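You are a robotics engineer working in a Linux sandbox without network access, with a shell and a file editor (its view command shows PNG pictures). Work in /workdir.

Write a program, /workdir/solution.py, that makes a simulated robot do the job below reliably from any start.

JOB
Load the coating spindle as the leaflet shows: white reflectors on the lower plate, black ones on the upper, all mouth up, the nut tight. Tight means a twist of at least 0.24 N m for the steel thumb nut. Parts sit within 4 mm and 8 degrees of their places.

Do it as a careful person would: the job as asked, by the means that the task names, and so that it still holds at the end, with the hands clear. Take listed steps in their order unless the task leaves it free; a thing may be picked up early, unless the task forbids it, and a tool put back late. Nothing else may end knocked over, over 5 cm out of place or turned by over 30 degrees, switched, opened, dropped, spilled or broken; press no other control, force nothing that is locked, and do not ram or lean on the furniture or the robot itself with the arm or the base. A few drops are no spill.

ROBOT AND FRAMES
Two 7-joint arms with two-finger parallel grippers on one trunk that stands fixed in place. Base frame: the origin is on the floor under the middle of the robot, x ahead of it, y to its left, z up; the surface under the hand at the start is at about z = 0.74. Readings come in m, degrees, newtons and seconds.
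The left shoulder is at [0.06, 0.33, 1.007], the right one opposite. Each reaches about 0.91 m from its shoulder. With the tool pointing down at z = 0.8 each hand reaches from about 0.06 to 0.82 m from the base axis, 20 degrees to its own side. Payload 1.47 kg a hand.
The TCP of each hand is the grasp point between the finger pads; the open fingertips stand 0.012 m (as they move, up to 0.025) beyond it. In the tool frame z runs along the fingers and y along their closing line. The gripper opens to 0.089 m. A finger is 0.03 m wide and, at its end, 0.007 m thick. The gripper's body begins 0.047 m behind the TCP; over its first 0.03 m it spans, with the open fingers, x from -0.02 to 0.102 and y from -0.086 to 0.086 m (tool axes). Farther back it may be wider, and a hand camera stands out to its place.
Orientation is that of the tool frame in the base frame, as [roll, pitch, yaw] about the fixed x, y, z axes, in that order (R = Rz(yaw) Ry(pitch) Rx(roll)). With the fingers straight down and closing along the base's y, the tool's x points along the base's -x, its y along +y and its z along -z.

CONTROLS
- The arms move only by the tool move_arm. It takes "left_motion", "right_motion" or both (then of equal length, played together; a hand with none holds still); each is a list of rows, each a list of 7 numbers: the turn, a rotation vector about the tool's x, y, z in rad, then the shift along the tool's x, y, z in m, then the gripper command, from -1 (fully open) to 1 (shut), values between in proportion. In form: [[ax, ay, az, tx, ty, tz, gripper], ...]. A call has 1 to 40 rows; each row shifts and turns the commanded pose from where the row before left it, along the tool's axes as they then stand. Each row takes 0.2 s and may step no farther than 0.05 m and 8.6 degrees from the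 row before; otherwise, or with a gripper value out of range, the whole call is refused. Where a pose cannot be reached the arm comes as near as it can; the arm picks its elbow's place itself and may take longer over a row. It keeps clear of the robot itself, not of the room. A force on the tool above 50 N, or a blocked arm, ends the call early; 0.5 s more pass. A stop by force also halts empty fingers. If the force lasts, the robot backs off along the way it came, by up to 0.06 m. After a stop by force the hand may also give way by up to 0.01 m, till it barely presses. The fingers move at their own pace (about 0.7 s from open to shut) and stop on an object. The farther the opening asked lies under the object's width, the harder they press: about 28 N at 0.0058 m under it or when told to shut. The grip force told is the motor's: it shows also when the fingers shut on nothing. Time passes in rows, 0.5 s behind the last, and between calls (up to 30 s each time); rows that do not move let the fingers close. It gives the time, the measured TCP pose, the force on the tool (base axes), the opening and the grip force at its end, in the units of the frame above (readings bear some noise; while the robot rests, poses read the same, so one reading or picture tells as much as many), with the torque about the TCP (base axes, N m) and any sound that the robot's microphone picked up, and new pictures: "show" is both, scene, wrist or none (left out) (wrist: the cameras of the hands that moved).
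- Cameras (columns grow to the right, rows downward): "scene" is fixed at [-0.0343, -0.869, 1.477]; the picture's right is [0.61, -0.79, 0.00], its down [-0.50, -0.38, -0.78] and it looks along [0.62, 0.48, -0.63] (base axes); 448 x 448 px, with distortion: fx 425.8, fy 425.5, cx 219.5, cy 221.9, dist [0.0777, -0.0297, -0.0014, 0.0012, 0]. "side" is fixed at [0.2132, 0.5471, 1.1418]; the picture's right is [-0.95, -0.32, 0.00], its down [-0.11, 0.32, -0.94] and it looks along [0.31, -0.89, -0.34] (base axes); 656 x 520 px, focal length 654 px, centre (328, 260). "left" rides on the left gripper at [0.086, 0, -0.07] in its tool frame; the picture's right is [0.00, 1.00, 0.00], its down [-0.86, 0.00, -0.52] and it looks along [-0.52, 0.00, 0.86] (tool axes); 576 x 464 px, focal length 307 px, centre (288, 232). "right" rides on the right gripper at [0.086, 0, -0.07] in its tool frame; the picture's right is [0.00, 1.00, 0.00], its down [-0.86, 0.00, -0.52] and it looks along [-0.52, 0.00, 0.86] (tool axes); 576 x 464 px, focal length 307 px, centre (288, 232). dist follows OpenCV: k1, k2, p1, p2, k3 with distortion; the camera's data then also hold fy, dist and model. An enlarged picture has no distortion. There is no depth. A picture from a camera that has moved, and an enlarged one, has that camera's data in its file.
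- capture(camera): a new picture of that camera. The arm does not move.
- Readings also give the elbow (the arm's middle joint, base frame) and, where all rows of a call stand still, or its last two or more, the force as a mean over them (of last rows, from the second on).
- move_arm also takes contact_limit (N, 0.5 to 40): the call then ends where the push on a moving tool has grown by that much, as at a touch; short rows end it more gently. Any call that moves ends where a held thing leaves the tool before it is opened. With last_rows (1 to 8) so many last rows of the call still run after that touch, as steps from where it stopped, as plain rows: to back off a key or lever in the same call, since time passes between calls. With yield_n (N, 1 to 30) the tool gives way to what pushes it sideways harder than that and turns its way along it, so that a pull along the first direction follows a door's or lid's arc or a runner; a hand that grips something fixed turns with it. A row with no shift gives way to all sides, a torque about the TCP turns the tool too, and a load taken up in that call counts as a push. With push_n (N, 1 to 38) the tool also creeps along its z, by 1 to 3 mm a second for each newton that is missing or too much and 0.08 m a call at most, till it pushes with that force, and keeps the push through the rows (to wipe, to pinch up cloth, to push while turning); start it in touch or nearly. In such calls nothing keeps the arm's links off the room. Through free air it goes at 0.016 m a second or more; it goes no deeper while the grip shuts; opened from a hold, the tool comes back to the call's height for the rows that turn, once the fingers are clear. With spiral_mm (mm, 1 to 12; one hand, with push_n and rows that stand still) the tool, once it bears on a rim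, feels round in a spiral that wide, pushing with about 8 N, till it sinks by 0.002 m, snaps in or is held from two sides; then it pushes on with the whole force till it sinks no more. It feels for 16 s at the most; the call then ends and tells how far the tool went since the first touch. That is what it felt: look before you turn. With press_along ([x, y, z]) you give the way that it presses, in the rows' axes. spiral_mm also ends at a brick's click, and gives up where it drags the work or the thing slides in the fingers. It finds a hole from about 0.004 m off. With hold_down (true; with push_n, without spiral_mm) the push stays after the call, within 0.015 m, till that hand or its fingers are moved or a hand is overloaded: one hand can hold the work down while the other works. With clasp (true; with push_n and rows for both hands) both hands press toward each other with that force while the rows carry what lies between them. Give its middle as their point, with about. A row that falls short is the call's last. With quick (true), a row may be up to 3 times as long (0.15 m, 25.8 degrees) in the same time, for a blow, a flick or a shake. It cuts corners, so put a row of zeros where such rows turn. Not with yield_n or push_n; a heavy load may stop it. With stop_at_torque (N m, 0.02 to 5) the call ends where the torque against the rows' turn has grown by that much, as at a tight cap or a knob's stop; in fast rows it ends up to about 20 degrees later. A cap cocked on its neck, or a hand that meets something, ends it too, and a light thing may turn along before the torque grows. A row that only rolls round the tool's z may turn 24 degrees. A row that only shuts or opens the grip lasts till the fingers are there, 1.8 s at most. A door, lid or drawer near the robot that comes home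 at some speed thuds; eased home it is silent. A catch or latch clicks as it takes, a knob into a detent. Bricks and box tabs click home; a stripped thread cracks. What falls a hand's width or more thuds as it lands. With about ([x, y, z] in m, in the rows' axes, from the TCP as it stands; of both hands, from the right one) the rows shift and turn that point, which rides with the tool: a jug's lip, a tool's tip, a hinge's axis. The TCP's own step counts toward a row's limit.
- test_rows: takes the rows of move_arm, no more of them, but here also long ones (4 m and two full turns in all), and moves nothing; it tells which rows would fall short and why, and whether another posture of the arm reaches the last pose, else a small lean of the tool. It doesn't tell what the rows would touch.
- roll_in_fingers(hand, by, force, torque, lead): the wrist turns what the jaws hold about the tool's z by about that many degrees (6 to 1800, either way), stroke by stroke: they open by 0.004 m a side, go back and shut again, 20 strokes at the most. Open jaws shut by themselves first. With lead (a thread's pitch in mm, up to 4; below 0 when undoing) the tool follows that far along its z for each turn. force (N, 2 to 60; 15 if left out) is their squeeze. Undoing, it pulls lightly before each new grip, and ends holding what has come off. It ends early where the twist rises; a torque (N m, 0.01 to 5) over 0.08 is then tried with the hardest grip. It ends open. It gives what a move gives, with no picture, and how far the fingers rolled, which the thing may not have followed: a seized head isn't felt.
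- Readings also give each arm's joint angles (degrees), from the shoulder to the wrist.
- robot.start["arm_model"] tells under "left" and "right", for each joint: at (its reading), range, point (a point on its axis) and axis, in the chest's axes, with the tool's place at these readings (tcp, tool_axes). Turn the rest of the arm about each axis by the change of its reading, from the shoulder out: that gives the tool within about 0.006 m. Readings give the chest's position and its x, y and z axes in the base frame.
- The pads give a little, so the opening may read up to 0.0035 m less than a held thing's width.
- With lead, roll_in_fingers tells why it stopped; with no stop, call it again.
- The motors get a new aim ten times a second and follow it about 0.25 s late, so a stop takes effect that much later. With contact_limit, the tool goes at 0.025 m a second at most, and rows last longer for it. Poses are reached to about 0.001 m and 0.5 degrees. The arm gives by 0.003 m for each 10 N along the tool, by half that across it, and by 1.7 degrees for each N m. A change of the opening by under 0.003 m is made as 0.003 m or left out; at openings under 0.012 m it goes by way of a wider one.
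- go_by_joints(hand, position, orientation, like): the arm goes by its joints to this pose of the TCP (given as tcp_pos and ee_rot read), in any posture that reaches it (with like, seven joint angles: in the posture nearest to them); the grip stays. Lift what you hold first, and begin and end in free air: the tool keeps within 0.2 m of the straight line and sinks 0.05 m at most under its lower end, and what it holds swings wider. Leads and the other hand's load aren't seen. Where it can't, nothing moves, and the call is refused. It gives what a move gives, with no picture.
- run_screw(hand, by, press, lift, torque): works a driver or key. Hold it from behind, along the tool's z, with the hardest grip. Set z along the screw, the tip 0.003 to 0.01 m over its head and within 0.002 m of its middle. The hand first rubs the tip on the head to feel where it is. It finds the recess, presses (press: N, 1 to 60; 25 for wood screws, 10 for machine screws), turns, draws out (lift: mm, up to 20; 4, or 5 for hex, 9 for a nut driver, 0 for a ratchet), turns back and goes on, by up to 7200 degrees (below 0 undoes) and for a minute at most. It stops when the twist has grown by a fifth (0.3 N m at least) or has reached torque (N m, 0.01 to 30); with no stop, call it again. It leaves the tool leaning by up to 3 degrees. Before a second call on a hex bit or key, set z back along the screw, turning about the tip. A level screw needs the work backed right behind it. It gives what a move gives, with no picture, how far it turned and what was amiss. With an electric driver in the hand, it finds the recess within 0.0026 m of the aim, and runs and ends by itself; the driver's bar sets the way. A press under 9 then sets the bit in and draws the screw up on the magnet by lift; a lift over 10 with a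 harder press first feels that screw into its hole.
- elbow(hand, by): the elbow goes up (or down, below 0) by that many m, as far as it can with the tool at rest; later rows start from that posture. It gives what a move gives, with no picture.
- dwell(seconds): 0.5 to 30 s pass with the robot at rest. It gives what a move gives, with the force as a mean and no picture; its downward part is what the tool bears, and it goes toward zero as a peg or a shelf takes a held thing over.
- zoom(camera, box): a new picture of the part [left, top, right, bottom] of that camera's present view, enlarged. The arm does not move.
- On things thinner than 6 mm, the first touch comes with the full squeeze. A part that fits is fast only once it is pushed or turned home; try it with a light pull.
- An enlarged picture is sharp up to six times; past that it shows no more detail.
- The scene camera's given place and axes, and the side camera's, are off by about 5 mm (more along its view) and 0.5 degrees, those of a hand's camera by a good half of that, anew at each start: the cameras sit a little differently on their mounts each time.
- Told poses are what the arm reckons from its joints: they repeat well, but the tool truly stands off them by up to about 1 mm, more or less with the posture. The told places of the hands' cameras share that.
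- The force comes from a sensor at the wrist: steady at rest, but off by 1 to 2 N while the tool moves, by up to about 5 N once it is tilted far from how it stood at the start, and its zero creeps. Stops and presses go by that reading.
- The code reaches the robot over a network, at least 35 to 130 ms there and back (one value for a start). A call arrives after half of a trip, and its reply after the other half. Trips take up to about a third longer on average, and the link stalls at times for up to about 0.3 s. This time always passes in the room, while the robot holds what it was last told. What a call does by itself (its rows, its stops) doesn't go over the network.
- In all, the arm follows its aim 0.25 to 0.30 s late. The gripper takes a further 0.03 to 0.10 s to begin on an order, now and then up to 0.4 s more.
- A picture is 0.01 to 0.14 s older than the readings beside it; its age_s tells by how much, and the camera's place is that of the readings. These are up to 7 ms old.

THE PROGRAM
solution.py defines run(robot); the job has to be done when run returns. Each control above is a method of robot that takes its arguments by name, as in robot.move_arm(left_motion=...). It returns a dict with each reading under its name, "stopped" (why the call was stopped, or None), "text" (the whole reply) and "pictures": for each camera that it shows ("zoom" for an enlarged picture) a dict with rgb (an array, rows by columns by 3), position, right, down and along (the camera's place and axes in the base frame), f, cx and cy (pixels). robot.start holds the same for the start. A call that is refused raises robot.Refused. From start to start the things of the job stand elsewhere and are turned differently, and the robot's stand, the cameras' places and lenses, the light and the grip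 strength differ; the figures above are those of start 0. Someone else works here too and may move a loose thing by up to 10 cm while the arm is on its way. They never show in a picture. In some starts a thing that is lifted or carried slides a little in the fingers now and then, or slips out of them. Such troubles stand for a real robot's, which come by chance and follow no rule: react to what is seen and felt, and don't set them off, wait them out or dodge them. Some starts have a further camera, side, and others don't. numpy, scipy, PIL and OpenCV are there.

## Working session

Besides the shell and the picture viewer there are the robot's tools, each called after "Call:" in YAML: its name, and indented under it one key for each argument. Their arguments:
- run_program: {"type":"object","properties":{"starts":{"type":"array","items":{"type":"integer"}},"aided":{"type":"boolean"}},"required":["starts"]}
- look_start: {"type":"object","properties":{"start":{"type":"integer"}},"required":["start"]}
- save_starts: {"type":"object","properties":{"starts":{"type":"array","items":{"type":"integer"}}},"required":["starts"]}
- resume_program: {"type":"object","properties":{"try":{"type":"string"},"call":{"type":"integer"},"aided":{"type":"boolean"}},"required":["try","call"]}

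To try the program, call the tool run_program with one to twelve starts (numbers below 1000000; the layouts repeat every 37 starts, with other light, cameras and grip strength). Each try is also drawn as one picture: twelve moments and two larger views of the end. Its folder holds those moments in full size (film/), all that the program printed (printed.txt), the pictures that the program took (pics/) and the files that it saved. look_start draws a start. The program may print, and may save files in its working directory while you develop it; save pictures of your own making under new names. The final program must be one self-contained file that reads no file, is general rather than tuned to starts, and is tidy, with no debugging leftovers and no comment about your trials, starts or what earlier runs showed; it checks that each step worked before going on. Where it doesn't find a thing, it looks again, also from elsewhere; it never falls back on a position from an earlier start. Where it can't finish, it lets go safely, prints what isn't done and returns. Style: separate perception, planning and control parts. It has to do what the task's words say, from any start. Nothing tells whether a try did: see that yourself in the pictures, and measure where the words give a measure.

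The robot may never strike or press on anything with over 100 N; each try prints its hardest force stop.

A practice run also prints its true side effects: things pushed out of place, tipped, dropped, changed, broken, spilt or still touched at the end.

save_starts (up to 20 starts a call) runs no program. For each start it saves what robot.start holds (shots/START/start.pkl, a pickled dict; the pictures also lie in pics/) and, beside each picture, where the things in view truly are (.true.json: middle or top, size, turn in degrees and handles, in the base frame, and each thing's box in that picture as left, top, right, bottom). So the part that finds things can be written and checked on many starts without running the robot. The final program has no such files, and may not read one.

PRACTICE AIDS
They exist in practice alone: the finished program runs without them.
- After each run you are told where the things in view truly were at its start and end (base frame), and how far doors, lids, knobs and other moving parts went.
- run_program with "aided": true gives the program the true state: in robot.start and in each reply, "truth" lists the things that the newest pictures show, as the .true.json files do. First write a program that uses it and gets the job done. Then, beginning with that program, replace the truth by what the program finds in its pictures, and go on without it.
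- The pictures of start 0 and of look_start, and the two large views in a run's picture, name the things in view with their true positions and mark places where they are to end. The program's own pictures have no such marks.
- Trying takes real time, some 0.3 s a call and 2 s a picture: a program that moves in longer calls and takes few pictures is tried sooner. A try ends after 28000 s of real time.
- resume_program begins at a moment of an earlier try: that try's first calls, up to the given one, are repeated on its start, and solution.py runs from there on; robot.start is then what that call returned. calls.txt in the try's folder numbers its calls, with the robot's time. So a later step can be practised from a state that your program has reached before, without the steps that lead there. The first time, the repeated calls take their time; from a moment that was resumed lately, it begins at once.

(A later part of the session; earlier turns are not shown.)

```bash
cd /workdir && ls && wc -l src/* && cat build.sh && cat src/d_plan.py
```

```text
X0.pkl
X1.pkl
__pycache__
body.py
build.sh
devlib.py
dig.py
dv.py
geo.py
geo2.py
geo3.py
kin.py
lay.py
lg.sh
m.png
m1.png
meas.py
mont.py
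nr.pkl
ov.py
p.py
p1.txt
p2.txt
pics
rp.py
runs
shots
solution.py
src
src_v1
src_v2
src_v3
src_v4
src_v5
src_v6
start0
sub.py
t_130.py
t_133.py
t_133b.py
t_25.py
t_bias.py
t_elb.py
t_fits.py
t_hp.py
t_marg.py
t_mark.py
t_n.py
t_nr.py
t_nut.py
t_plan.py
t_ps.py
t_q.py
t_r.py
t_res.py
t_s.py
t_s2.py
t_s3.py
t_sh.py
t_spot.py
t_survey.py
t_top.py
t_up.py
t_view.py
t_w.py
tr.sh
unused.py
x_drop.py
x_exp.py
x_miss.py
    60 src/a2_shapes.py
   275 src/a3_parts.py
    91 src/a_geometry.py
   318 src/b2_spot.py
   124 src/b3_stray.py
   118 src/b_view.py
    57 src/c_kin.py
   434 src/d_plan.py
   206 src/e2_lookout.py
   235 src/e_arm.py
   235 src/f_job.py
    51 src/z_debug.py
  2204 total
#!/bin/bash
cd /workdir
F="src/a_geometry.py src/a2_shapes.py src/a3_parts.py src/b_view.py src/b2_spot.py src/b3_stray.py src/c_kin.py src/d_plan.py src/e_arm.py src/e2_lookout.py src/f_job.py"
if [ "$1" = final ]; then cat $F | grep -v '#DBG' > solution.py; else cat $F src/z_debug.py $1 > solution.py; fi
python3 -m py_compile solution.py && wc -l solution.py


TILTS = np.array([0.0, 15, 25, 35, 44, 52, 60])
RELEASE_TILTS = np.arange(-35.0, 61, 5)
HEADINGS = np.arange(-180.0, 180, 5)
HOVER = 0.06
LINK_RADIUS = 0.06
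ELBOW_AHEAD, WRIST_AHEAD = -0.08, 0.14  # of the shoulder, at least: the room behind the robot isn't seen


@lru_cache(maxsize=None)
def hand_points(*openings):
    """Points all over the hand at these openings, but for its back and its inside; in the tool frame."""
    boxes, points = np.unique(np.vstack([hand_boxes(opening) for opening in openings]), axis=0), []
    for low, high in boxes:
        x, y, z = (np.linspace(a, b, int((b - a) / (9 * MM)) + 2) for a, b in zip(low, high))
        faces = (x, y, z[-1:]), (x[[0, -1]], y, z[:-1]), (x[1:-1], y[[0, -1]], z[:-1])
        points += [np.stack(np.meshgrid(*face), -1).reshape(-1, 3) for face in faces]
    points = np.vstack(points)
    inside = ((points[:, None] > boxes[:, 0] + MM / 2) & (points[:, None] < boxes[:, 1] - MM / 2)).all(2).any(1)
    return points[~inside]


def hand_room(width):
    """The same while the fingers shut on, or let go of, a thing of that width."""
    return hand_points(width, width + CLEARANCE)


def part_points(part):
    """Points on the two ends of a cylinder round the part."""
    radii, heights = np.arange(part.kind.shape.radius / MM, 0, -9), (0, part.kind.shape.height / MM)
    return part.pose.apply(np.vstack([circle(radius, z)[0][::2] for radius in radii for z in heights]) * MM)


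def way_up(pose):
    """The steepest way along the finger pads, per metre of height: open fingers come and go by it."""
    way = UP - pose.R[2, 1] * pose.R[:, 1]
    return way / way[2]


def grip_place(kind, place, heading, tilt):
    """Where the TCP stands to hold an upright part, with the fingers' lowest corner as low as it may go."""
    floor, rise = np.array(kind.grip) * MM
    sin, cos, tip = np.sin(np.radians(tilt)), np.cos(np.radians(tilt)), fingertip(kind.width)
    corner_behind = np.minimum(np.maximum(15 * cos - 10 * sin, 3) * MM, rise * cos / np.maximum(sin, 1e-6))
    ahead, up = 15 * MM * cos - tip * sin - corner_behind, floor + 15 * MM * sin + tip * cos
    return place + ahead[..., None] * toward(heading) + up[..., None] * UP


def grip_pose(kind, place, heading, tilt):
    return Frame(grip_place(kind, place, heading, tilt), tool_axes(heading, tilt))


def holding_pose(kind, in_hand, seat, like):
    """The tool's pose, turned as little as may be from a like one, that stands the held part on its seat."""
    yaw = (like @ in_hand).yaw
    if kind is PLATE:
        yaw -= wrap(yaw - seat.yaw, 90)
    return Frame(seat.p, turn("z", yaw)) @ in_hand.inverse()


def releases(kind, width, in_hand):
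    """For each tilt of the hand, how poor a way it is to let the part go over the table, and the TCP's height then.

    The best is one from which the part falls upright; next come those that leave it least tipped.
    """
    ups = tool_axes(0, RELEASE_TILTS)[:, 2]
    lean = np.degrees(np.arccos(np.clip(ups @ in_hand.R[:, 2], -1, 1)))
    part_depth = kind.shape.depth(lean) - ups @ in_hand.p
    height = np.maximum(part_depth, 2 * MM - (hand_room(width) @ ups.T).min(0))
    lean = np.minimum(lean, 180 - lean) if kind.reversible else lean
    costs = [np.where(np.abs(lean - rest) < slant, 12 * rank + 4 * ((lean - rest) / slant) ** 2, np.inf)
             for rank, (rest, slant) in enumerate(kind.rests)]
    drop = (height - part_depth) / MM
    return np.min(costs, axis=0) + np.where(drop < 8, drop / 2, np.inf) + (RELEASE_TILTS / 45) ** 2, height


def pad_grips(width, heading, tilts, point):
    """Poses of the tool in which the point lies between the pads: near their middle, their ends or their corners."""
    for tilt, aside, deep in product(tilts, (0, -7, 7, -11, 11, -13.5, 13.5), (13, 8, 4, 2, 0, -2)):
        R = tool_axes(heading, tilt)
        yield Frame(point - R @ [aside * MM, 0, fingertip(width) - deep * MM], R)


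def pad_margins(width, pose, points):
    """How far inside the pads' edges the points lie, in millimetres."""
    x, _, z = pose.local(points).T
    return np.minimum(15 * MM - np.abs(x), fingertip(width) - z) / MM


@lru_cache(maxsize=None)
def wall_grips(kind):
    """Grips on the part's wall from above, the side and below, in the part's frame: places, axes and costs."""
    wall, grips = np.arange(kind.band[1], kind.band[2] + 0.1, 0.5)[:, None] * MM * UP, []
    for pose in pad_grips(kind.width, 0, range(-175, 181, 5), kind.pinch):
        hold = np.sort(pad_margins(kind.width, pose, wall))[-8]
        x, y, z = pose.apply(hand_room(kind.width)).T / MM
        clear = not any(((np.hypot(x - cx, y - cy) < radius - 0.5) & (z > -2) & (z < top + 1.5)).any()
                        for cx, cy, radius, top in kind.columns)
        if hold > 0.8 and clear:
            grips.append((pose.p, pose.R, 0.7 * max(7 - hold, 0) + releases(kind, kind.width, pose.inverse())[0].min()))
    return [np.array(each) for each in zip(*grips)]


def stray_grips(part):
    """Sets of grips on a part that lies anyhow, each with its width, places, axes and costs.

    First come those on its wall, which may right it; then those right across it, which only serve to move it.
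    """
    places, axes, costs = wall_grips(part.kind)
    spins = part.pose.R @ turn("z", np.arange(0, 360, 10))
    yield (part.kind.width, (part.pose.p + places @ spins.swapaxes(1, 2)).reshape(-1, 3),
           (spins[:, None] @ axes).reshape(-1, 3, 3), np.tile(costs, len(spins)))
    skin = part.pose.apply(np.vstack([circle(r, z)[0] for r, z in part.kind.shape.section / MM]) * MM)
    for swing, side in product((0, 15, -15, 30, -30), (0, 180)):
        line = toward(bearing(part.pose.R[:, 2]) + swing + side)
        across = skin @ line
        ends = np.array([skin[across > across.max() - MM].mean(0), skin[across < across.min() + MM].mean(0)])
        width, lower = round(np.ptp(across), 3), ends[ends[:, 2].argmin()]
        if np.linalg.norm(ends[0] - ends[1]) < 1.1 * width and width + CLEARANCE < FULL_OPENING:
            midway = lower + (ends.mean(0) - lower) @ line * line
            poses = list(pad_grips(width, bearing(line) - 90, range(-30, 61, 10), midway))
            holds = np.array([pad_margins(width, pose, ends).min() for pose in poses])
            yield (width, np.array([pose.p for pose in poses]), np.array([pose.R for pose in poses]),
                   np.where(holds > 0.8, 0.7 * np.maximum(7 - holds, 0), np.inf))


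def tracks(first, last):
    """Ways from one set of the tool's polar values to another: the direct one, then detours."""
    yield [first, last]
    tilt, middle = min(first[4], last[4]), (first + last) / 2
    if abs(first[4] - last[4]) > 6:
        tilt = np.clip(tilt, 0, 25)
    for out in (0.66, 0.55, 0.75):
        for swing in (middle[3], last[3], first[3]):
            yield [first, np.r_[out, middle[1:3], swing, tilt, 0], last]
        yield [first, np.r_[out, first[1:4], tilt, 0], np.r_[out, last[1:4], tilt, 0], last]


def upper_hull(heights):
    """The lowest profile without dips that lies on or above the heights."""
    steps, corners = np.arange(len(heights)), [0]
    while corners[-1] < steps[-1]:
        i = corners[-1]
        corners.append(i + 1 + np.argmax((heights[i + 1:] - heights[i]) / (steps[i + 1:] - i)))
    return np.interp(steps, corners, heights[corners])


@dataclass
class Transfer:
    """Takes a part with one grip from the tool's pose pick to place: to its seat, or else to the table."""
    part: Part
    width: float
    pick: Frame
    place: Frame
    cost: float
    seat: Frame = None


@dataclass
class Route:
    """Tool poses close after one another, with the arm's postures and the points that ride with the tool."""
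    p: np.ndarray
    R: np.ndarray
    q: np.ndarray
    points: np.ndarray

    @property
    def top(self):
        return self.p[:, 2].max()

    def pose(self, i):
        return Frame(self.p[i], self.R[i])


class Planner:
    """Chooses grips and routes for one arm."""

    def __init__(self, kinematics):
        self.kinematics = kinematics

    def link_lift(self, scene, q):
        """How far the forearm and the wrist must rise in these postures to be clear."""
        p, R, _, joints = self.kinematics.forward(q)
        elbow, wrist, palm = joints[:, 3], joints[:, 5], p - 0.17 * R[:, :, 2]
        links = np.vstack([np.linspace(elbow, wrist, 9), np.linspace(wrist, palm, 4)]).swapaxes(0, 1)
        return np.maximum(scene.lift(links, LINK_RADIUS), scene.table + LINK_RADIUS - links[..., 2].min(1))

    def postures(self, scene, p, R):
        """The postures for these poses, whether they are reached, and how far the links must rise to be clear."""
        q, reached = self.kinematics.upright(p, R)
        ahead = self.kinematics.forward(q)[3][..., 0] - self.kinematics.shoulder[0]
        in_front = (ahead[:, 3] > ELBOW_AHEAD) & (ahead[:, 5] > WRIST_AHEAD)
        return q, reached & in_front, self.link_lift(scene, q)

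    def has_room(self, scene, pose, width):
        """Whether the hand reaches the pose and has room to come there and take or leave a thing of that width."""
        _, reached, lift = self.postures(scene, pose.p[None], pose.R[None])
        points = pose.apply(hand_room(width))
        way = np.linspace(points, points + HOVER * way_up(pose), 8)
        return reached[0] and lift[0] < 0 and scene.lift(way, 1.5 * MM).max() < 0 and points[:, 2].min() > scene.table

    def pose_costs(self, scene, width, p, R):
        """How awkward it is to take or leave such a thing in each of these poses; infinite where it can't be."""
        q, reached, lift = self.postures(scene, p, R)
        q_above, reached_above = self.kinematics.upright(p + (HOVER + 0.02) * UP, R)
        able = np.flatnonzero(reached & reached_above & (lift < 0) & (np.abs(q - q_above).max(1) < 0.7))
        costs = np.full(len(p), np.inf)
        if len(able):
            points = p[able, None] + hand_room(width) @ R[able].swapaxes(1, 2)
            tight = [scene.lift(points, margin * MM) > 0 for margin in (2.5, 6, 12)]
            slack = np.minimum(self.kinematics.slack(q[able]), self.kinematics.slack(q_above[able]))
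            straight_wrist = np.degrees(np.minimum(np.abs(q[able, 5]), np.abs(q_above[able, 5])))
            costs[able] = (np.where(tight[0], np.inf, 4 * tight[1] + 1.5 * tight[2]) + np.abs(q[able, 6]) / 2
                           + np.maximum(20 - slack, 0) / 5 + np.maximum(18 - straight_wrist, 0) / 3)
        for failed in scene.failed_grips:
            costs += 3 * ((np.linalg.norm(p - failed.p, axis=1) < 0.025) & ((R * failed.R).sum((1, 2)) > 2.8))
        return costs

    def grip_costs(self, scene, kind, place, turned=0.0):
        """The same for a part that stands upright at that place, for each tilt and heading."""
        tilt, heading = (grid.ravel() for grid in np.meshgrid(TILTS, HEADINGS + turned, indexing="ij"))
        costs = self.pose_costs(scene, kind.width, grip_place(kind, place, heading, tilt), tool_axes(heading, tilt))
        return costs.reshape(len(TILTS), len(HEADINGS))

    def transfer(self, scene, part, to, loads):
        """The best way to carry a standing part to that pose, with the hand's tilt kept; or None."""
        kind, others, keyed = part.kind, scene.changed(without=[part]), loads and part.kind is PLATE
        turned = to.yaw - part.pose.yaw if keyed else 0.0
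        picks, places = self.grip_costs(others, kind, part.pose.p), self.grip_costs(others, kind, to.p, turned)
        costs = picks[:, :, None] + places[:, None, :] + (TILTS[:, None, None] / 25) ** 2
        if keyed:
            costs[:, (HEADINGS[:, None] - HEADINGS) % 90 != 0] = np.inf
        if loads and kind is NUT:
            costs[1:] = np.inf
        for _ in range(12):
            tilt, first, last = np.unravel_index(costs.argmin(), costs.shape)
            if np.isinf(costs.min()):
                break
            pick = grip_pose(kind, part.pose.p, HEADINGS[first], TILTS[tilt])
            place = grip_pose(kind, to.p, HEADINGS[last] + turned, TILTS[tilt])
            if self.route(others, Hand(pick, kind.width, part), place):
                return Transfer(part, kind.width, pick, place, costs.min(), to if loads else None)
            costs[tilt, max(first - 4, 0):first + 5, max(last - 4, 0):last + 5] += 3
        return None

    def free_spots(self, scene, part, room):
        """Places of the table well within reach and away from the spindle, nearest to the part first.

        Those that have that much room round them come before the others.
        """
        out, swing = np.meshgrid(np.arange(0.38, 0.63, 0.03), np.arange(-50, 51, 3))
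        spots = self.kinematics.shoulder + out.reshape(-1, 1) * toward(swing.ravel())
        spots[:, 2] = scene.table
        radius, others = part.kind.shape.radius, scene.changed(without=[part])
        free = (others.ground(spots, max(radius + 0.02, 0.055)) == 0) & (spots[:, 0] > 0.33 + radius)
        for place in [scene.spindle.pose.p] + scene.blocked + [stray.middle for stray in others.strays()]:
            free &= np.linalg.norm((spots - place)[:, :2], axis=1) > radius + 0.15
        costs = np.linalg.norm(spots - part.middle, axis=1) + 0.4 * (others.ground(spots, room) > 0)
        return spots[free][np.argsort(costs[free])]

    def set_aside(self, scene, part):
        """The best way to take a standing part to a place where it is easy to take again, or None."""
        for spot in self.free_spots(scene, part, 0.0)[:12]:
            move = part.distance(spot) > 0.03 and self.transfer(scene, part, Frame(spot), loads=False)
            if move:
                return move
        return None

    def way_out(self, scene, hand):
        """The best way to put down the part that the hand holds, upright if that can be; or None.

        A part that can only be laid on its side is laid with its top toward the arm, where it is easy to right.
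        """
        part, width, in_hand = hand.held, round(hand.opening, 3), hand.pose.inverse() @ hand.held.pose
        costs, heights = releases(part.kind, width, in_hand)
        choices = [i for i in np.argsort(costs)[:4] if np.isfinite(costs[i])]
        for i, spot in product(choices, self.free_spots(scene, part, 0.085)[:32:4]):
            R = tool_axes(HEADINGS, RELEASE_TILTS[i])
            p = spot + heights[i] * UP - R @ in_hand.apply(part.kind.shape.middle) * [1, 1, 0]
            facing_away = R @ in_hand.R[:, 2] @ toward(bearing(spot - self.kinematics.shoulder))
            awkward = self.pose_costs(scene, width, p, R) + 2 * facing_away * (not part.kind.reversible)
            place = Frame(p[awkward.argmin()], R[awkward.argmin()])
            if np.isfinite(awkward.min()) and self.route(scene, hand, place):
                return Transfer(part, width, hand.pose, place, costs[i] + awkward.min())
        return None

    def best_grips(self, scene, width, p, R, costs):
        """Those of the grips for which the hand has room, roughly the best first."""
        slant, roll = np.degrees(np.arccos(np.clip(-R[:, 2, 2], -1, 1))), np.degrees(np.abs(R[:, 2, 1]))
        costs = costs + (slant / 45) ** 2 + (roll / 18) ** 2
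        boxes = np.vstack([hand_boxes(width), hand_boxes(width + CLEARANCE)])
        lowest = p[:, 2] + (R[:, 2] @ boxes.mean(1).T - np.abs(R[:, 2]) @ np.ptp(boxes, axis=1).T / 2).min(1)
        able = np.flatnonzero((slant < 62) & (roll < 35) & (lowest > scene.table + 1.4 * MM) & np.isfinite(costs))
        able = able[np.argsort(costs[able])]
        for some in np.array_split(able, len(able) // 600 + 1) if len(able) else ():
            totals = costs[some] + self.pose_costs(scene, width, p[some], R[some])
            picks = (Frame(p[some[i]], R[some[i]]) for i in np.argsort(totals)[:np.isfinite(totals).sum()])
            yield from islice((pick for pick in picks if self.has_room(scene, pick, width)), 3)

    def rescue(self, scene, part):
        """The best way to take a part that lies tipped or on other things, and to put it on the table; or None."""
        others = scene.changed(without=[part])
        moves = (self.way_out(others, Hand(pick, width, part))
                 for width, *grips in stray_grips(part) for pick in self.best_grips(others, width, *grips))
        return next(filter(None, moves), None)

    def tidy_up(self, scene):
        """The transfer that rescues a stray part, or else takes the nearest part out of the way of that."""
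        strays = scene.strays()
        gaps = {part: min(part.distance(stray.middle) - part.kind.shape.radius for stray in strays)
                for part in scene.changed(without=strays).loose + scene.open_tier()}
        moves = chain((self.rescue(scene, part) for part in strays),
                      (self.set_aside(scene, part) for part in sorted(gaps, key=gaps.get) if gaps[part] < 0.12))
        return next(filter(None, moves), None)

    def next_move(self, scene):
        """The transfer that makes room, or loads the next part, or else brings such a part to a better place."""
        kind, seats = scene.open_seats()
        parts = [part for part in scene.loose if part.kind is kind]
        for moves in ((self.set_aside(scene, part) for part in self.hemmed_in(scene)),
                      (self.transfer(scene, part, seats[0], loads=True) for part in parts),
                      (self.set_aside(scene, part) for part in parts)):
            if moves := [move for move in moves if move]:
                return min(moves, key=lambda move: move.cost + 10 * move.part.distance(scene.spindle.pose.p))
        return None

    def hemmed_in(self, scene):
        """The loose parts that would be in the way of the load, or out of reach beside it when their turn comes."""
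        parts, later = [], scene
        while len(later.loaded) < len(STEPS):
            kind, seats = later.open_seats()
            if all(step[0] is not kind for step in STEPS[len(later.loaded) + 1:]):
                for part in later.loose:
                    gap = part.distance(scene.spindle.pose.p) - part.kind.shape.radius
                    if part.kind is kind and gap < 0.2:
                        costs = self.grip_costs(later.changed(without=[part]), kind, part.pose.p)
                        if gap < 0.086 or not np.isfinite(costs).any():
                            parts.append(part)
                later = later.changed(without=[part for part in later.loose if part.kind is kind])
            later = later.changed(loaded=[Part(kind, seats[0])])
        return parts

    def viewing_pose(self, scene, camera_at, stand, subject):
        """A pose in which the camera looks straight down from the stand and shows the subject's points; or None.

        The hand keeps as near as it can to the stand's heading.
        """
        x, y, heading = stand
        R = tool_axes(heading + np.array([0, 45, -45, 90, -90, 135, -135]), 30)
        p = np.array([x, y, scene.table + 0.35]) - R @ camera_at(ORIGIN).pose.p
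        _, reached, lift = self.postures(scene, p, R)
        clear = scene.lift(p[:, None] + hand_points(FULL_OPENING) @ R.swapaxes(1, 2), 0.015) < 0
        poses = (Frame(p[i], R[i]) for i in np.flatnonzero(reached & clear & (lift < 0)))
        return next((pose for pose in poses if camera_at(pose).shows(subject).all()), None)

    def sighting_pose(self, scene, camera_at, entry, mark, target):
        """A pose a little behind and above the entry from which the mark shows past the held part, or None."""
        back = -toward(attitude(entry.R)[0])
        steps = sorted(((out, up) for out in np.arange(0, 0.1, 0.01) for up in (0.015, 0.03, 0.045, 0.06)),
                       key=lambda step: np.hypot(*step))
        rim = target.apply(circle(mark.points[:, 0].max() / MM + 3, mark.height / MM)[0] * MM)
        for out, up in steps:
            camera = camera_at(entry.shifted(out * back + up * UP))
            hand = camera.hand
            if camera.shows(rim).all() and not scene.hides(rim, camera.pose.p).any():
                points = np.vstack([hand.pose.apply(hand_points(round(hand.opening, 3))), part_points(hand.held)])
                way = np.linspace(points, points - out * back, 6)
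                _, reached, lift = self.postures(scene, hand.pose.p[None], hand.pose.R[None])
                if reached[0] and lift[0] < 0 and scene.lift(way, 3 * MM).max() < 0:
                    return hand.pose
        return None

    def polar(self, pose):
        """Distance and bearing from the shoulder, height, heading against that bearing, tilt and roll."""
        out, (heading, tilt, roll) = pose.p - self.kinematics.shoulder, attitude(pose.R)
        return np.array([np.hypot(*out[:2]), bearing(out), pose.p[2], wrap(heading - bearing(out)), tilt, roll])

    def route(self, scene, hand, goal, wound=0.0):
        """Poses that lead the hand up, over all that stands in the way, and to above the goal; or None.

        wound tells which way round the last joint stands when the camera faces the robot.
        """
        first, last = self.polar(hand.pose), self.polar(goal)
        first[3] = wound + wrap(first[3] - wound)
        points = hand_points(round(hand.opening, 3))
        if hand.held:
            points = np.vstack([points, hand.pose.local(part_points(hand.held))])
        for margin in (0.02, 0.05):
            best = None
            for stops in tracks(first, last):
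                route = self.lifted_track(scene, stops, points, margin)
                if route and (best is None or route.top < best.top - 0.01):
                    best = route
                if best and best.top < max(first[2], last[2], scene.table + 0.2 + margin) + 0.01:
                    break
            if best:
                return best
        return None

    def lifted_track(self, scene, stops, points, margin):
        """The poses along a track, each as high as it needs to be; None if the arm can't follow them."""
        counts = np.abs(np.diff(stops, axis=0) / [0.012, 1, 0.03, 4, 4, 4]).max(1).astype(int) + 1
        stretches = [np.linspace(a, b, n, endpoint=False) for a, b, n in zip(stops, stops[1:], counts)]
        track = np.vstack(stretches + stops[-1:])
        p = self.kinematics.shoulder + track[:, :1] * toward(track[:, 1])
        p[:, 2], R = track[:, 2], tool_axes(track[:, 1] + track[:, 3], track[:, 4], track[:, 5])
        lift = scene.lift_over_all(p[:, None] + points @ R.swapaxes(1, 2), margin)
        for _ in range(3):
            p[:, 2] = upper_hull(p[:, 2] + np.maximum(lift, 0))
            q, reached, lift = self.postures(scene, p, R)
            lift = np.where(lift > 0, lift + 0.01, 0)
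            if not lift.any():
                reached[0] = True
                route = Route(p[reached], R[reached], q[reached], points)
                return route if reached[-1] and self.can_follow(scene, route) else None
        return None

    def can_follow(self, scene, route):
        at = 0
        while at is not None and at < len(route.q) - 1:
            at = next(self.leg_ends(scene, route, at, route.q[at]), None)
        return at is not None

    def leg_ends(self, scene, route, first, joints):
        """The poses of the route that an even move of the joints reaches with room to spare, farthest first."""
        levers = np.array([0.8, 0.8, 0.45, 0.6, 0.25, 0.25, 0.12])
        for last in np.unique(np.linspace(first + 1, len(route.q) - 1, 8).round().astype(int))[::-1]:
            count = int(np.linalg.norm(levers * (route.q[last] - joints)) / 0.015) + 3
            q = np.linspace(joints, route.q[last], count)[1:-1]
            p, R, _, _ = self.kinematics.forward(q)
            points = p[:, None] + route.points @ R.swapaxes(1, 2)
            if scene.lift_over_all(points, 0.012).max() < 0 and self.link_lift(scene, q).max() < 0.005:
                yield last
```

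```bash
cd /workdir && cat src/e2_lookout.py
```

```text
# Where the camera is held to look the table over (x, y, heading), and where when that isn't enough.
SURVEY = [(0.47, -0.62, -130), (0.72, -0.62, -25), (0.74, -0.33, 0), (0.70, -0.04, 25), (0.47, -0.04, 110),
          (0.50, -0.33, 80)]
SECOND_LOOK = [(0.58, -0.48, -60), (0.58, -0.2, 0), (0.36, -0.33, -100), (0.45, -0.85, -60), (0.66, -0.78, -40),
               (0.80, -0.48, -10), (0.80, -0.18, 10), (0.62, 0.16, 40), (0.40, 0.20, 70)]
# Where it is held to see one place from several sides: how far beyond the place, and how far beside it.
CLOSE_LOOK = [(0.04, 0.13), (0.04, -0.13), (-0.13, 0), (0.13, 0), (-0.08, 0.15), (-0.08, -0.15), (0, 0), (-0.2, 0)]


class Lookout:
    """Carries the hand's camera about, and keeps the scene up to date with what it sees."""

    def __init__(self, arm, scene):
        self.arm, self.scene = arm, scene

    def visits(self, stands, subject=np.zeros((0, 3))):
        """Holds the camera, looking straight down, over each stand that the arm gets to and that shows the subject."""
        arm, scene = self.arm, self.scene
        for stand in stands:
            with suppress(Trouble):
                arm.open_in_free_air(scene, FULL_OPENING)
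                if pose := arm.planner.viewing_pose(scene, arm.camera, stand, subject):
                    arm.travel(scene, pose)
                    yield

    def views_from(self, stands):
        for _ in self.visits(stands):
            view = self.arm.look()
            dbg_view(view, "survey") #DBG
            yield view

    def views_round(self, place, radius=0.05):
        """Enlarged views from three sides, in which the fingers hide nothing within the radius of the place."""
        radial, views = bearing(place - self.arm.kinematics.shoulder), []
        stands = [place + beyond * toward(radial) + beside * toward(radial + 90) for beyond, beside in CLOSE_LOOK]
        subject = place + np.vstack([circle(share * radius / MM, 0)[0] * MM for share in (0.5, 1)])
        for _ in islice(self.visits(((x, y, radial) for x, y, _ in stands), subject), 3):
            views.append(self.arm.zoom(place, radius + 0.065))
            dbg_view(views[-1], "close") #DBG
        return views

    def survey(self):
        """Finds the leaflet, the spindle and the loose parts."""
        scene, views, spindles = self.scene, [], []
        scene.spindle, scene.unseen = None, SHAFT.height
        for view in self.views_from(SURVEY + SECOND_LOOK):
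            views.append(view)
            spindles += spot_parts(view, scene, [SPINDLE])
            if len(views) >= len(SURVEY) and spindles:
                scene.leaflet = find_leaflet(views, scene.table)
                if scene.leaflet:
                    break
        if not spindles:
            raise Trouble("the spindle wasn't found")
        scene.spindle, scene.unseen = max(spindles, key=lambda part: part.score), REFLECTOR.height
        for view in views:
            update_scene(scene, view)
        dbg("survey", [sum(p.kind is k for p in scene.loose) for k in KINDS], "leaflet", scene.leaflet and scene.leaflet.p * 1000, [round(p.score, 2) for p in spindles]) #DBG
        self.measure_spindle()
        for part in scene.loose:
            part.sure = True

    def measure_spindle(self):
        """Sights the shaft from all sides: this gives its place and its turn, and the camera's true mount."""
        arm, scene = self.arm, self.scene
        spindle, yaws = scene.spindle, []
        radial = bearing(spindle.pose.p - arm.kinematics.shoulder)
        for swing, tilt in ((100, 0), (10, 0), (-80, 0), (-20, 35), (55, 15), (-120, 15), (30, 30)):
            arm.mount_error = calibrate([spindle] + scene.loose)
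            dbg("   mount", arm.mount_error[:3] * 1000, np.degrees(arm.mount_error[3:]), "spindle", spindle.pose.p * 1000) #DBG
            if len(yaws) == 4:
                spindle.pose = Frame(spindle.pose.p, turn("z", yaws[0] + np.median(wrap(np.array(yaws) - yaws[0], 90))))
                return
            tip = spindle.pose.p + SHAFT.height * UP
            arm.travel(scene, Frame(tip + 0.045 * UP - 0.02 * toward(radial + swing), tool_axes(radial + swing, tilt)))
            view = arm.look()
            dbg_view(view, "round") #DBG
            update_scene(scene, view)
            view = arm.zoom(tip - 0.02 * UP, 0.035)
            fit = fit_shaft(view, spindle.pose, (4 if yaws else 10) * MM)
            dbg_view(view, "shaft", [(SHAFT, fit.pose, (0, 0, 255))]) #DBG
            dbg("shaft", rel(fit.pose, spindle.pose), fit.score, "yaw", fit.pose.yaw) #DBG
            if fit.score > 0.4:
                spindle.sightings.append(Sighting.of(view, fit.pose.p + SHAFT.height * UP, tip[2]))
                yaws.append(fit.pose.yaw)
        raise Trouble("the spindle's shaft can't be made out")

    def look_over(self, stands):
        """Views from the stands, nearest first; they end early once parts that were missing have all turned up."""
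        scene, views, searching = self.scene, [], bool(self.scene.missing())
        for view in self.views_from(sorted(stands, key=lambda stand: np.linalg.norm(stand[:2] - self.arm.pose.p[:2]))):
            update_scene(scene, view)
            views.append(view)
            if searching and not scene.missing():
                break
        return views

    def search(self, likeness):
        """Looks for the missing parts, which may lie any way up on the table or on the load; tells if all are found."""
        scene, views = self.scene, []
        dbg("SEARCH", [kind.name for kind in scene.missing()]) #DBG
        scene.unseen = SHAFT.height
        for stands, least in ((SURVEY, likeness), (SECOND_LOOK, likeness - 0.04)):
            views += self.look_over(stands) if scene.missing() else []
            hints = [(clearness, place[None], 0.05) for clearness, place in odd_places(views, scene)[:5]]
            hints.append((0.3, scene.spindle.pose.apply(PEGS + 0.05 * UP), 0.085))
            dbg("   hints", [(round(float(a), 2), (b[0][:2] * 1000).round()) for a, b, _ in sorted(hints, key=lambda hint: -hint[0])]) #DBG
            for _, places, radius in sorted(hints, key=lambda hint: -hint[0]):
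                if scene.missing():
                    self.identify(self.views_round(places.mean(0), radius), places, scene.missing(), least)
        scene.unseen = REFLECTOR.height
        return not scene.missing()

    def identify(self, views, places, kinds, least):
        """Notes the part of one of these kinds that the views show near the places; tells if there is one."""
        scene = self.scene
        found = [spot_stray(views, scene, kind, places) for kind in kinds if len(views) > 1]
        part = max(filter(None, found), key=lambda each: each.score, default=None)
        dbg("   identify", np.array(places[0]) * 1000, part and (part.kind.name, part.middle * 1000, round(part.pose.lean), round(bearing(part.pose.R[:, 2])), round(part.score, 2))) #DBG
        if part is None or part.score < least:
            return False
        dbg_view(views[0], "found", [(part.kind.round_shape, part.pose, (0, 0, 255))]) #DBG
        if scene.stands_on_table(part.pose):
            part.pose = fit_upright(views[0], part.kind, np.r_[part.pose.p[:2], scene.table]).pose
        seat = scene.seat_under(part)
        if seat:
            scene.loaded.append(Part(part.kind, seat))
        else:
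            scene.loose.append(part)
        return True

    def make_sure(self, part):
        """Looks at a part from three sides to tell what it is and how it lies; forgets it if it isn't there."""
        scene, views = self.scene, self.views_round(part.middle)
        scene.remove(part)
        kinds = {part.kind, *scene.missing()}
        if self.identify(views, [part.middle], kinds, 0.34) or not scene.stands_on_table(part.pose):
            return
        if all(fit_upright(view, part.kind, part.pose.p).score > 0.36 for view in views):
            part.sure = True
            scene.loose.append(part)

    def inspect_tier(self):
        """Measures how the top plate is turned, and forgets the reflectors that aren't on their pegs any more."""
        scene, plate = self.scene, self.scene.top_plate()
        views = self.views_round(plate.pose.p + 0.03 * UP, 0.085)
        if not views:
            return
        pegs = plate.pose.apply(PEGS)
        plate.pose = fit_on_shaft(views, plate.pose)
        dbg("   plate yaw", plate.pose.yaw, (plate.pose.apply(PEGS) - pegs)[0] * 1000) #DBG
        for part in scene.open_tier():
            part.pose = Frame(plate.pose.apply(PEGS[np.argmin([part.distance(peg) for peg in pegs])]))
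            if sum(find_seated(view, part.kind, part.pose) is not None for view in views) <= len(views) / 2:
                print(f"A {part.kind.name} isn't seen on its peg any more.")
                dbg("TROUBLE", "off peg", part.kind.name) #DBG
                scene.remove(part)

    def last_look(self, part):
        """Checks from close by that a standing part is still there; gives how far off its known place it stands."""
        scene, view, known = self.scene, self.arm.look(), part.pose
        fit = fit_upright(view, part.kind, known.p)
        dbg_view(view, "pick " + part.kind.name, [(part.kind.shape, fit.pose, (0, 0, 255))]) #DBG
        dbg("   seen", rel(fit.pose, known), fit.score) #DBG
        if fit.score < part.kind.faintest:
            scene.remove(part)
        update_scene(scene, view)
        if part not in scene.parts():
            raise Trouble(f"the {part.kind.name} isn't where it was")
        part.pose = fit.pose
        return fit.pose.p - known.p

    def measure_hold(self):
        """Measures how the part sits in the fingers, which it may have slid in."""
        arm, kind = self.arm, self.arm.kind

        def close_fit(pose):
            view = arm.zoom(pose.apply(0.7 * kind.shape.height * UP), 1.25 * kind.shape.radius + 2 * MM)
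            fit = fit_held(view, kind, pose)
            dbg_view(view, "held " + kind.name, [(kind.shape, fit.pose, (0, 0, 255))]) #DBG
            dbg("   held", rel(arm.pose.inverse() @ fit.pose, arm.in_hand), "world", rel(fit.pose, arm.hand().held.pose), fit.score, fit.seen) #DBG
            return fit

        expected = arm.hand().held.pose
        fit = close_fit(expected)
        if fit.score < 0.5 or np.linalg.norm(fit.pose.p - expected.p) > 3 * MM:
            slid = close_fit(find_held(arm.look(), kind, expected))
            fit = slid if slid.score > fit.score + 0.05 else fit
        if fit.score < kind.faintest:
            raise Trouble(f"the {kind.name} can't be made out in the fingers")
        arm.in_hand = arm.pose.inverse() @ fit.pose

    def measure_nut(self, nut, seat):
        """Measures how high over its seat the nut stands on the thread."""
        view = self.arm.zoom(nut.pose.p + NUT.shape.height * UP, 0.028)
        fit = fit_on_thread(view, seat)
        dbg_view(view, "nut", [(NUT.shape, fit.pose, (0, 0, 255))]) #DBG
        dbg("   nut", rel(fit.pose, seat)[:3], fit.score) #DBG
        if fit.score < NUT.faintest:
            self.scene.remove(nut)
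            raise Trouble("the nut isn't on the thread")
        gap = max(fit.pose.p[2] - seat.p[2], 0)
        nut.pose = seat.shifted(gap * UP)
        return gap
```

```bash
cd /workdir && cat src/f_job.py
```

```text
TABLE_HEIGHT = 0.74
TIGHT = 0.24
PATIENCE = 40  # so many steps in a row may leave the load as it was


class Job:
    """Loads the spindle one transfer at a time, each planned from what was last seen."""

    def __init__(self, robot):
        self.arm, self.idle_arm = Arm(robot, "right"), Arm(robot, "left")
        self.scene = Scene(TABLE_HEIGHT)
        self.lookout = Lookout(self.arm, self.scene)
        self.patience, self.vain_searches = PATIENCE, 0
        self.surveyed = self.inspected = self.tight = False

    def park_idle_arm(self):
        self.idle_arm.rise(0.05)
        self.idle_arm.move(Frame(np.array([0.35, 0.5, 1.15]), self.idle_arm.pose.R), step=0.045)

    def pick(self, move):
        """Takes the part; one that stands upright is given a last look from close by."""
        arm, scene, part, kind, way = self.arm, self.scene, move.part, move.part.kind, way_up(move.pick)
        dbg("PICK", kind.name, part.pose.p * 1000, "lean", part.pose.lean, np.array(attitude(move.pick.R)), np.array(attitude(move.place.R)), "loads", bool(move.seat), move.cost) #DBG
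        scene.failed_grips.append(move.pick)
        arm.open_in_free_air(scene, move.width + CLEARANCE)
        arm.travel(scene, move.pick.shifted(HOVER * way))
        if part in scene.strays():
            grip, part.sure = move.pick, False
        else:
            grip = move.pick.shifted(self.lookout.last_look(part))
        if not arm.planner.has_room(scene.changed(without=[part]), grip, move.width):
            raise Trouble(f"the hand has no room at the {kind.name}")
        (arm.settle if kind is NUT else arm.move)(grip.shifted((scene.unseen + 3 * MM) * way))
        try:
            if not arm.descend(grip.p[2], way=way):
                raise Trouble(f"the fingers met something on their way down to the {kind.name}")
            arm.grasp(part, move.width)
        except Trouble:
            part.sure = False
            if scene.has_too_many(kind):
                scene.remove(part)
            arm.move(grip.shifted(HOVER * way))
            raise
        scene.failed_grips.pop()
        scene.remove(part)

    def line_up(self, move, sighted):
        """Brings the held part to just over its peg or the shaft; gives the tool's pose with the part seated.

        With sighted, it first looks past the part to measure where that peg or the shaft's tip stands.
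        """
        arm, scene, kind, seat = self.arm, self.scene, move.part.kind, move.seat
        mark, target = (PEG, seat) if kind.shape is REFLECTOR else (TIP, scene.spindle.pose)
        depth = target.p[2] + mark.height - seat.p[2]
        entry = holding_pose(kind, arm.in_hand, seat, move.place).shifted(depth * UP)
        stand = arm.planner.sighting_pose(scene, arm.camera, entry, mark, target) if sighted else None
        dbg("   stand", rel(stand, entry)[:3] if stand else None) #DBG
        arm.travel(scene, stand or entry.shifted(0.015 * UP))
        self.lookout.measure_hold()
        if stand:
            view = arm.zoom(target.p + mark.height * UP, 0.014)
            fit = fit_mark(view, mark, target)
            dbg_view(view, "mark", [(mark, fit.pose, (0, 0, 255))]) #DBG
            dbg("   mark", rel(fit.pose, target), fit.score, fit.seen) #DBG
            if fit.score > 0.45 and fit.seen > 24:
                seat = seat.shifted((fit.pose.p - target.p) * [1, 1, 0])
        goal = holding_pose(kind, arm.in_hand, seat, arm.pose)
        off_centre = kind is NUT and (np.hypot(*arm.in_hand.p[:2]) > 2 * MM or arm.in_hand.lean < 178)
        if off_centre or not arm.planner.has_room(scene, goal, kind.width):
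            raise Trouble(f"the {kind.name} sits askew in the fingers")
        over = goal.shifted((depth + 3 * MM) * UP)
        arm.move(Frame(np.r_[over.p[:2], max(arm.pose.p[2], over.p[2] + 8 * MM)], over.R), step=0.02)
        arm.settle(over)
        return goal

    def load(self, move):
        """Slides the held part onto its seat, lets go, and checks that it sits there; the nut is started instead."""
        arm, kind = self.arm, move.part.kind
        for attempt in range(3):
            goal = self.line_up(move, sighted=attempt > 0 or kind.shape is REFLECTOR)
            height = goal.p[2] + (THREAD_START if kind is NUT else 0)
            if arm.descend(height, beyond=2 * MM):
                break
            if attempt:
                arm.feel_for_hole()
                if arm.descend(height, beyond=2 * MM):
                    break
        else:
            raise Trouble(f"the {kind.name} doesn't go down to its seat")
        if kind is NUT:
            self.scene.loaded.append(Part(NUT, move.seat.shifted(THREAD_START * UP)))
            arm.roll(720, 1.5 * TIGHT)
            return
        arm.release()
        arm.rise(HOVER)
        seated = find_seated(arm.look(), kind, move.seat)
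        if not seated:
            self.surveyed = bool(self.scene.loaded)
            raise Trouble(f"the {kind.name} isn't seen on its seat")
        self.scene.loaded.append(seated)

    def put_down(self, move):
        """Lowers the held part to the table and lets go."""
        arm, scene, kind = self.arm, self.scene, move.part.kind
        pose = move.place @ arm.in_hand
        arm.travel(scene, move.place.shifted((scene.unseen + 4 * MM) * UP))
        arm.descend(move.place.p[2], beyond=1.5 * MM)
        if arm.pose.p[2] > move.place.p[2] + 12 * MM:
            scene.blocked.append(pose.p)
            raise Trouble(f"something is in the way of putting the {kind.name} down")
        if scene.stands_on_table(pose):
            pose = Frame(np.r_[pose.p[:2], scene.table], turn("z", pose.yaw))
        scene.loose.append(Part(kind, pose, sure=move.part.sure))
        arm.release()

    def carry(self, move):
        """Makes the transfer; where the planner has found none, looks the table over afresh."""
        if move is None:
            self.patience -= 8
            self.lookout.look_over(SURVEY)
            for part in self.scene.strays():
                part.sure = False
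            raise Trouble("the part that is needed can't be taken")
        self.pick(move)
        (self.load if move.seat else self.put_down)(move)
        self.inspected = bool(move.seat) and len(self.scene.open_tier()) < len(PEGS)

    def free_hand(self):
        """Puts down what the hand still holds after a setback."""
        move = self.arm.planner.way_out(self.scene, self.arm.hand())
        if move is None:
            raise Trouble(f"there is no place to put the {self.arm.kind.name} down")
        self.put_down(move)

    def straddle_nut(self):
        """Sets the open fingers round the nut on the thread; gives how high over its seat it stands."""
        arm, scene, nut = self.arm, self.scene, self.scene.loaded[-1]
        _, (seat,) = scene.changed(without=[nut]).open_seats()
        if nut.distance(arm.pose.p) > 5 * MM:
            arm.open_in_free_air(scene, NUT.opening)
            radial = bearing(seat.p - arm.kinematics.shoulder)
            arm.travel(scene, grip_pose(NUT, nut.pose.p + 0.02 * UP, radial, 0))
        gap = self.lookout.measure_nut(nut, seat)
        arm.settle(grip_pose(NUT, nut.pose.p, attitude(arm.pose.R)[0], 0))
        return gap

    def tighten(self):
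        """Runs the nut farther down its thread; once it sinks no more, measures the twist that it withstands."""
        before = self.straddle_nut()
        stopped = self.arm.roll(1800, 1.5 * TIGHT)
        gap = self.straddle_nut()
        if not stopped and gap < before - MM:
            return
        if gap > 0.4 * THREAD_START:
            raise Trouble("the nut has stopped short of its seat")
        twist = self.arm.twist(self.scene.loaded[-1], 1.3 * TIGHT)
        self.tight = twist > 1.1 * TIGHT
        print(f"The nut withstands a twist of {twist:.2f} N m.")

    def search(self):
        """Looks for the missing parts; after a search in vain, a fainter likeness will do."""
        if not self.lookout.search(0.37 if self.vain_searches else 0.42):
            self.vain_searches += 1
            self.patience -= 6

    def step(self):
        """Does the one thing that is to be done next."""
        scene, planner = self.scene, self.arm.planner
        dbg_state(self) #DBG
        if not scene.missing():
            self.vain_searches = 0
        if not self.surveyed:
            self.lookout.survey()
            self.surveyed = True
        elif self.arm.kind:
            self.free_hand()
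        elif len(scene.loaded) == len(STEPS):
            self.tighten()
        elif scene.top_plate() and not self.inspected:
            self.lookout.inspect_tier()
            self.inspected = True
        elif unsure := [part for part in scene.loose if not part.sure]:
            self.lookout.make_sure(unsure[0])
        elif scene.missing() and self.vain_searches < 2:
            self.search()
        elif scene.strays():
            self.carry(planner.tidy_up(scene))
        elif not any(part.kind is scene.open_seats()[0] for part in scene.loose):
            self.search()
        else:
            self.carry(planner.next_move(scene))

    def withdraw(self):
        """Leaves the hand empty and clear of the work."""
        arm = self.arm
        if arm.kind:
            with suppress(Trouble):
                self.free_hand()
        if arm.kind:
            with suppress(Trouble):
                arm.descend(self.scene.table)
            with suppress(Trouble):
                arm.release()
        with suppress(Trouble):
            arm.rise(HOVER)
        with suppress(Trouble):
            arm.travel(self.scene, Frame(np.array([0.42, -0.45, self.scene.table + 0.3]), tool_axes(0, 0)))

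    def run(self):
        """Works on till the nut is tight, or till many steps in a row have brought the load no farther."""
        with suppress(Trouble):
            self.park_idle_arm()
        most_loaded = 0
        while not self.tight and self.patience > 0:
            self.patience -= 1
            try:
                self.step()
            except Trouble as trouble:
                print(f"Setback: {trouble}.")
                self.inspected = False
                dbg("TROUBLE", trouble) #DBG
            if len(self.scene.loaded) > most_loaded:
                most_loaded, self.patience = len(self.scene.loaded), PATIENCE
        self.withdraw()
        if self.tight:
            print("The spindle is loaded and the nut is tight.")
        else:
            left = [f"load a {kind.name}" for kind, _ in STEPS[len(self.scene.loaded):]]
            print("Not done:", ", ".join(left + ["tighten the nut"]))


def run(robot):
    Job(robot).run()
```

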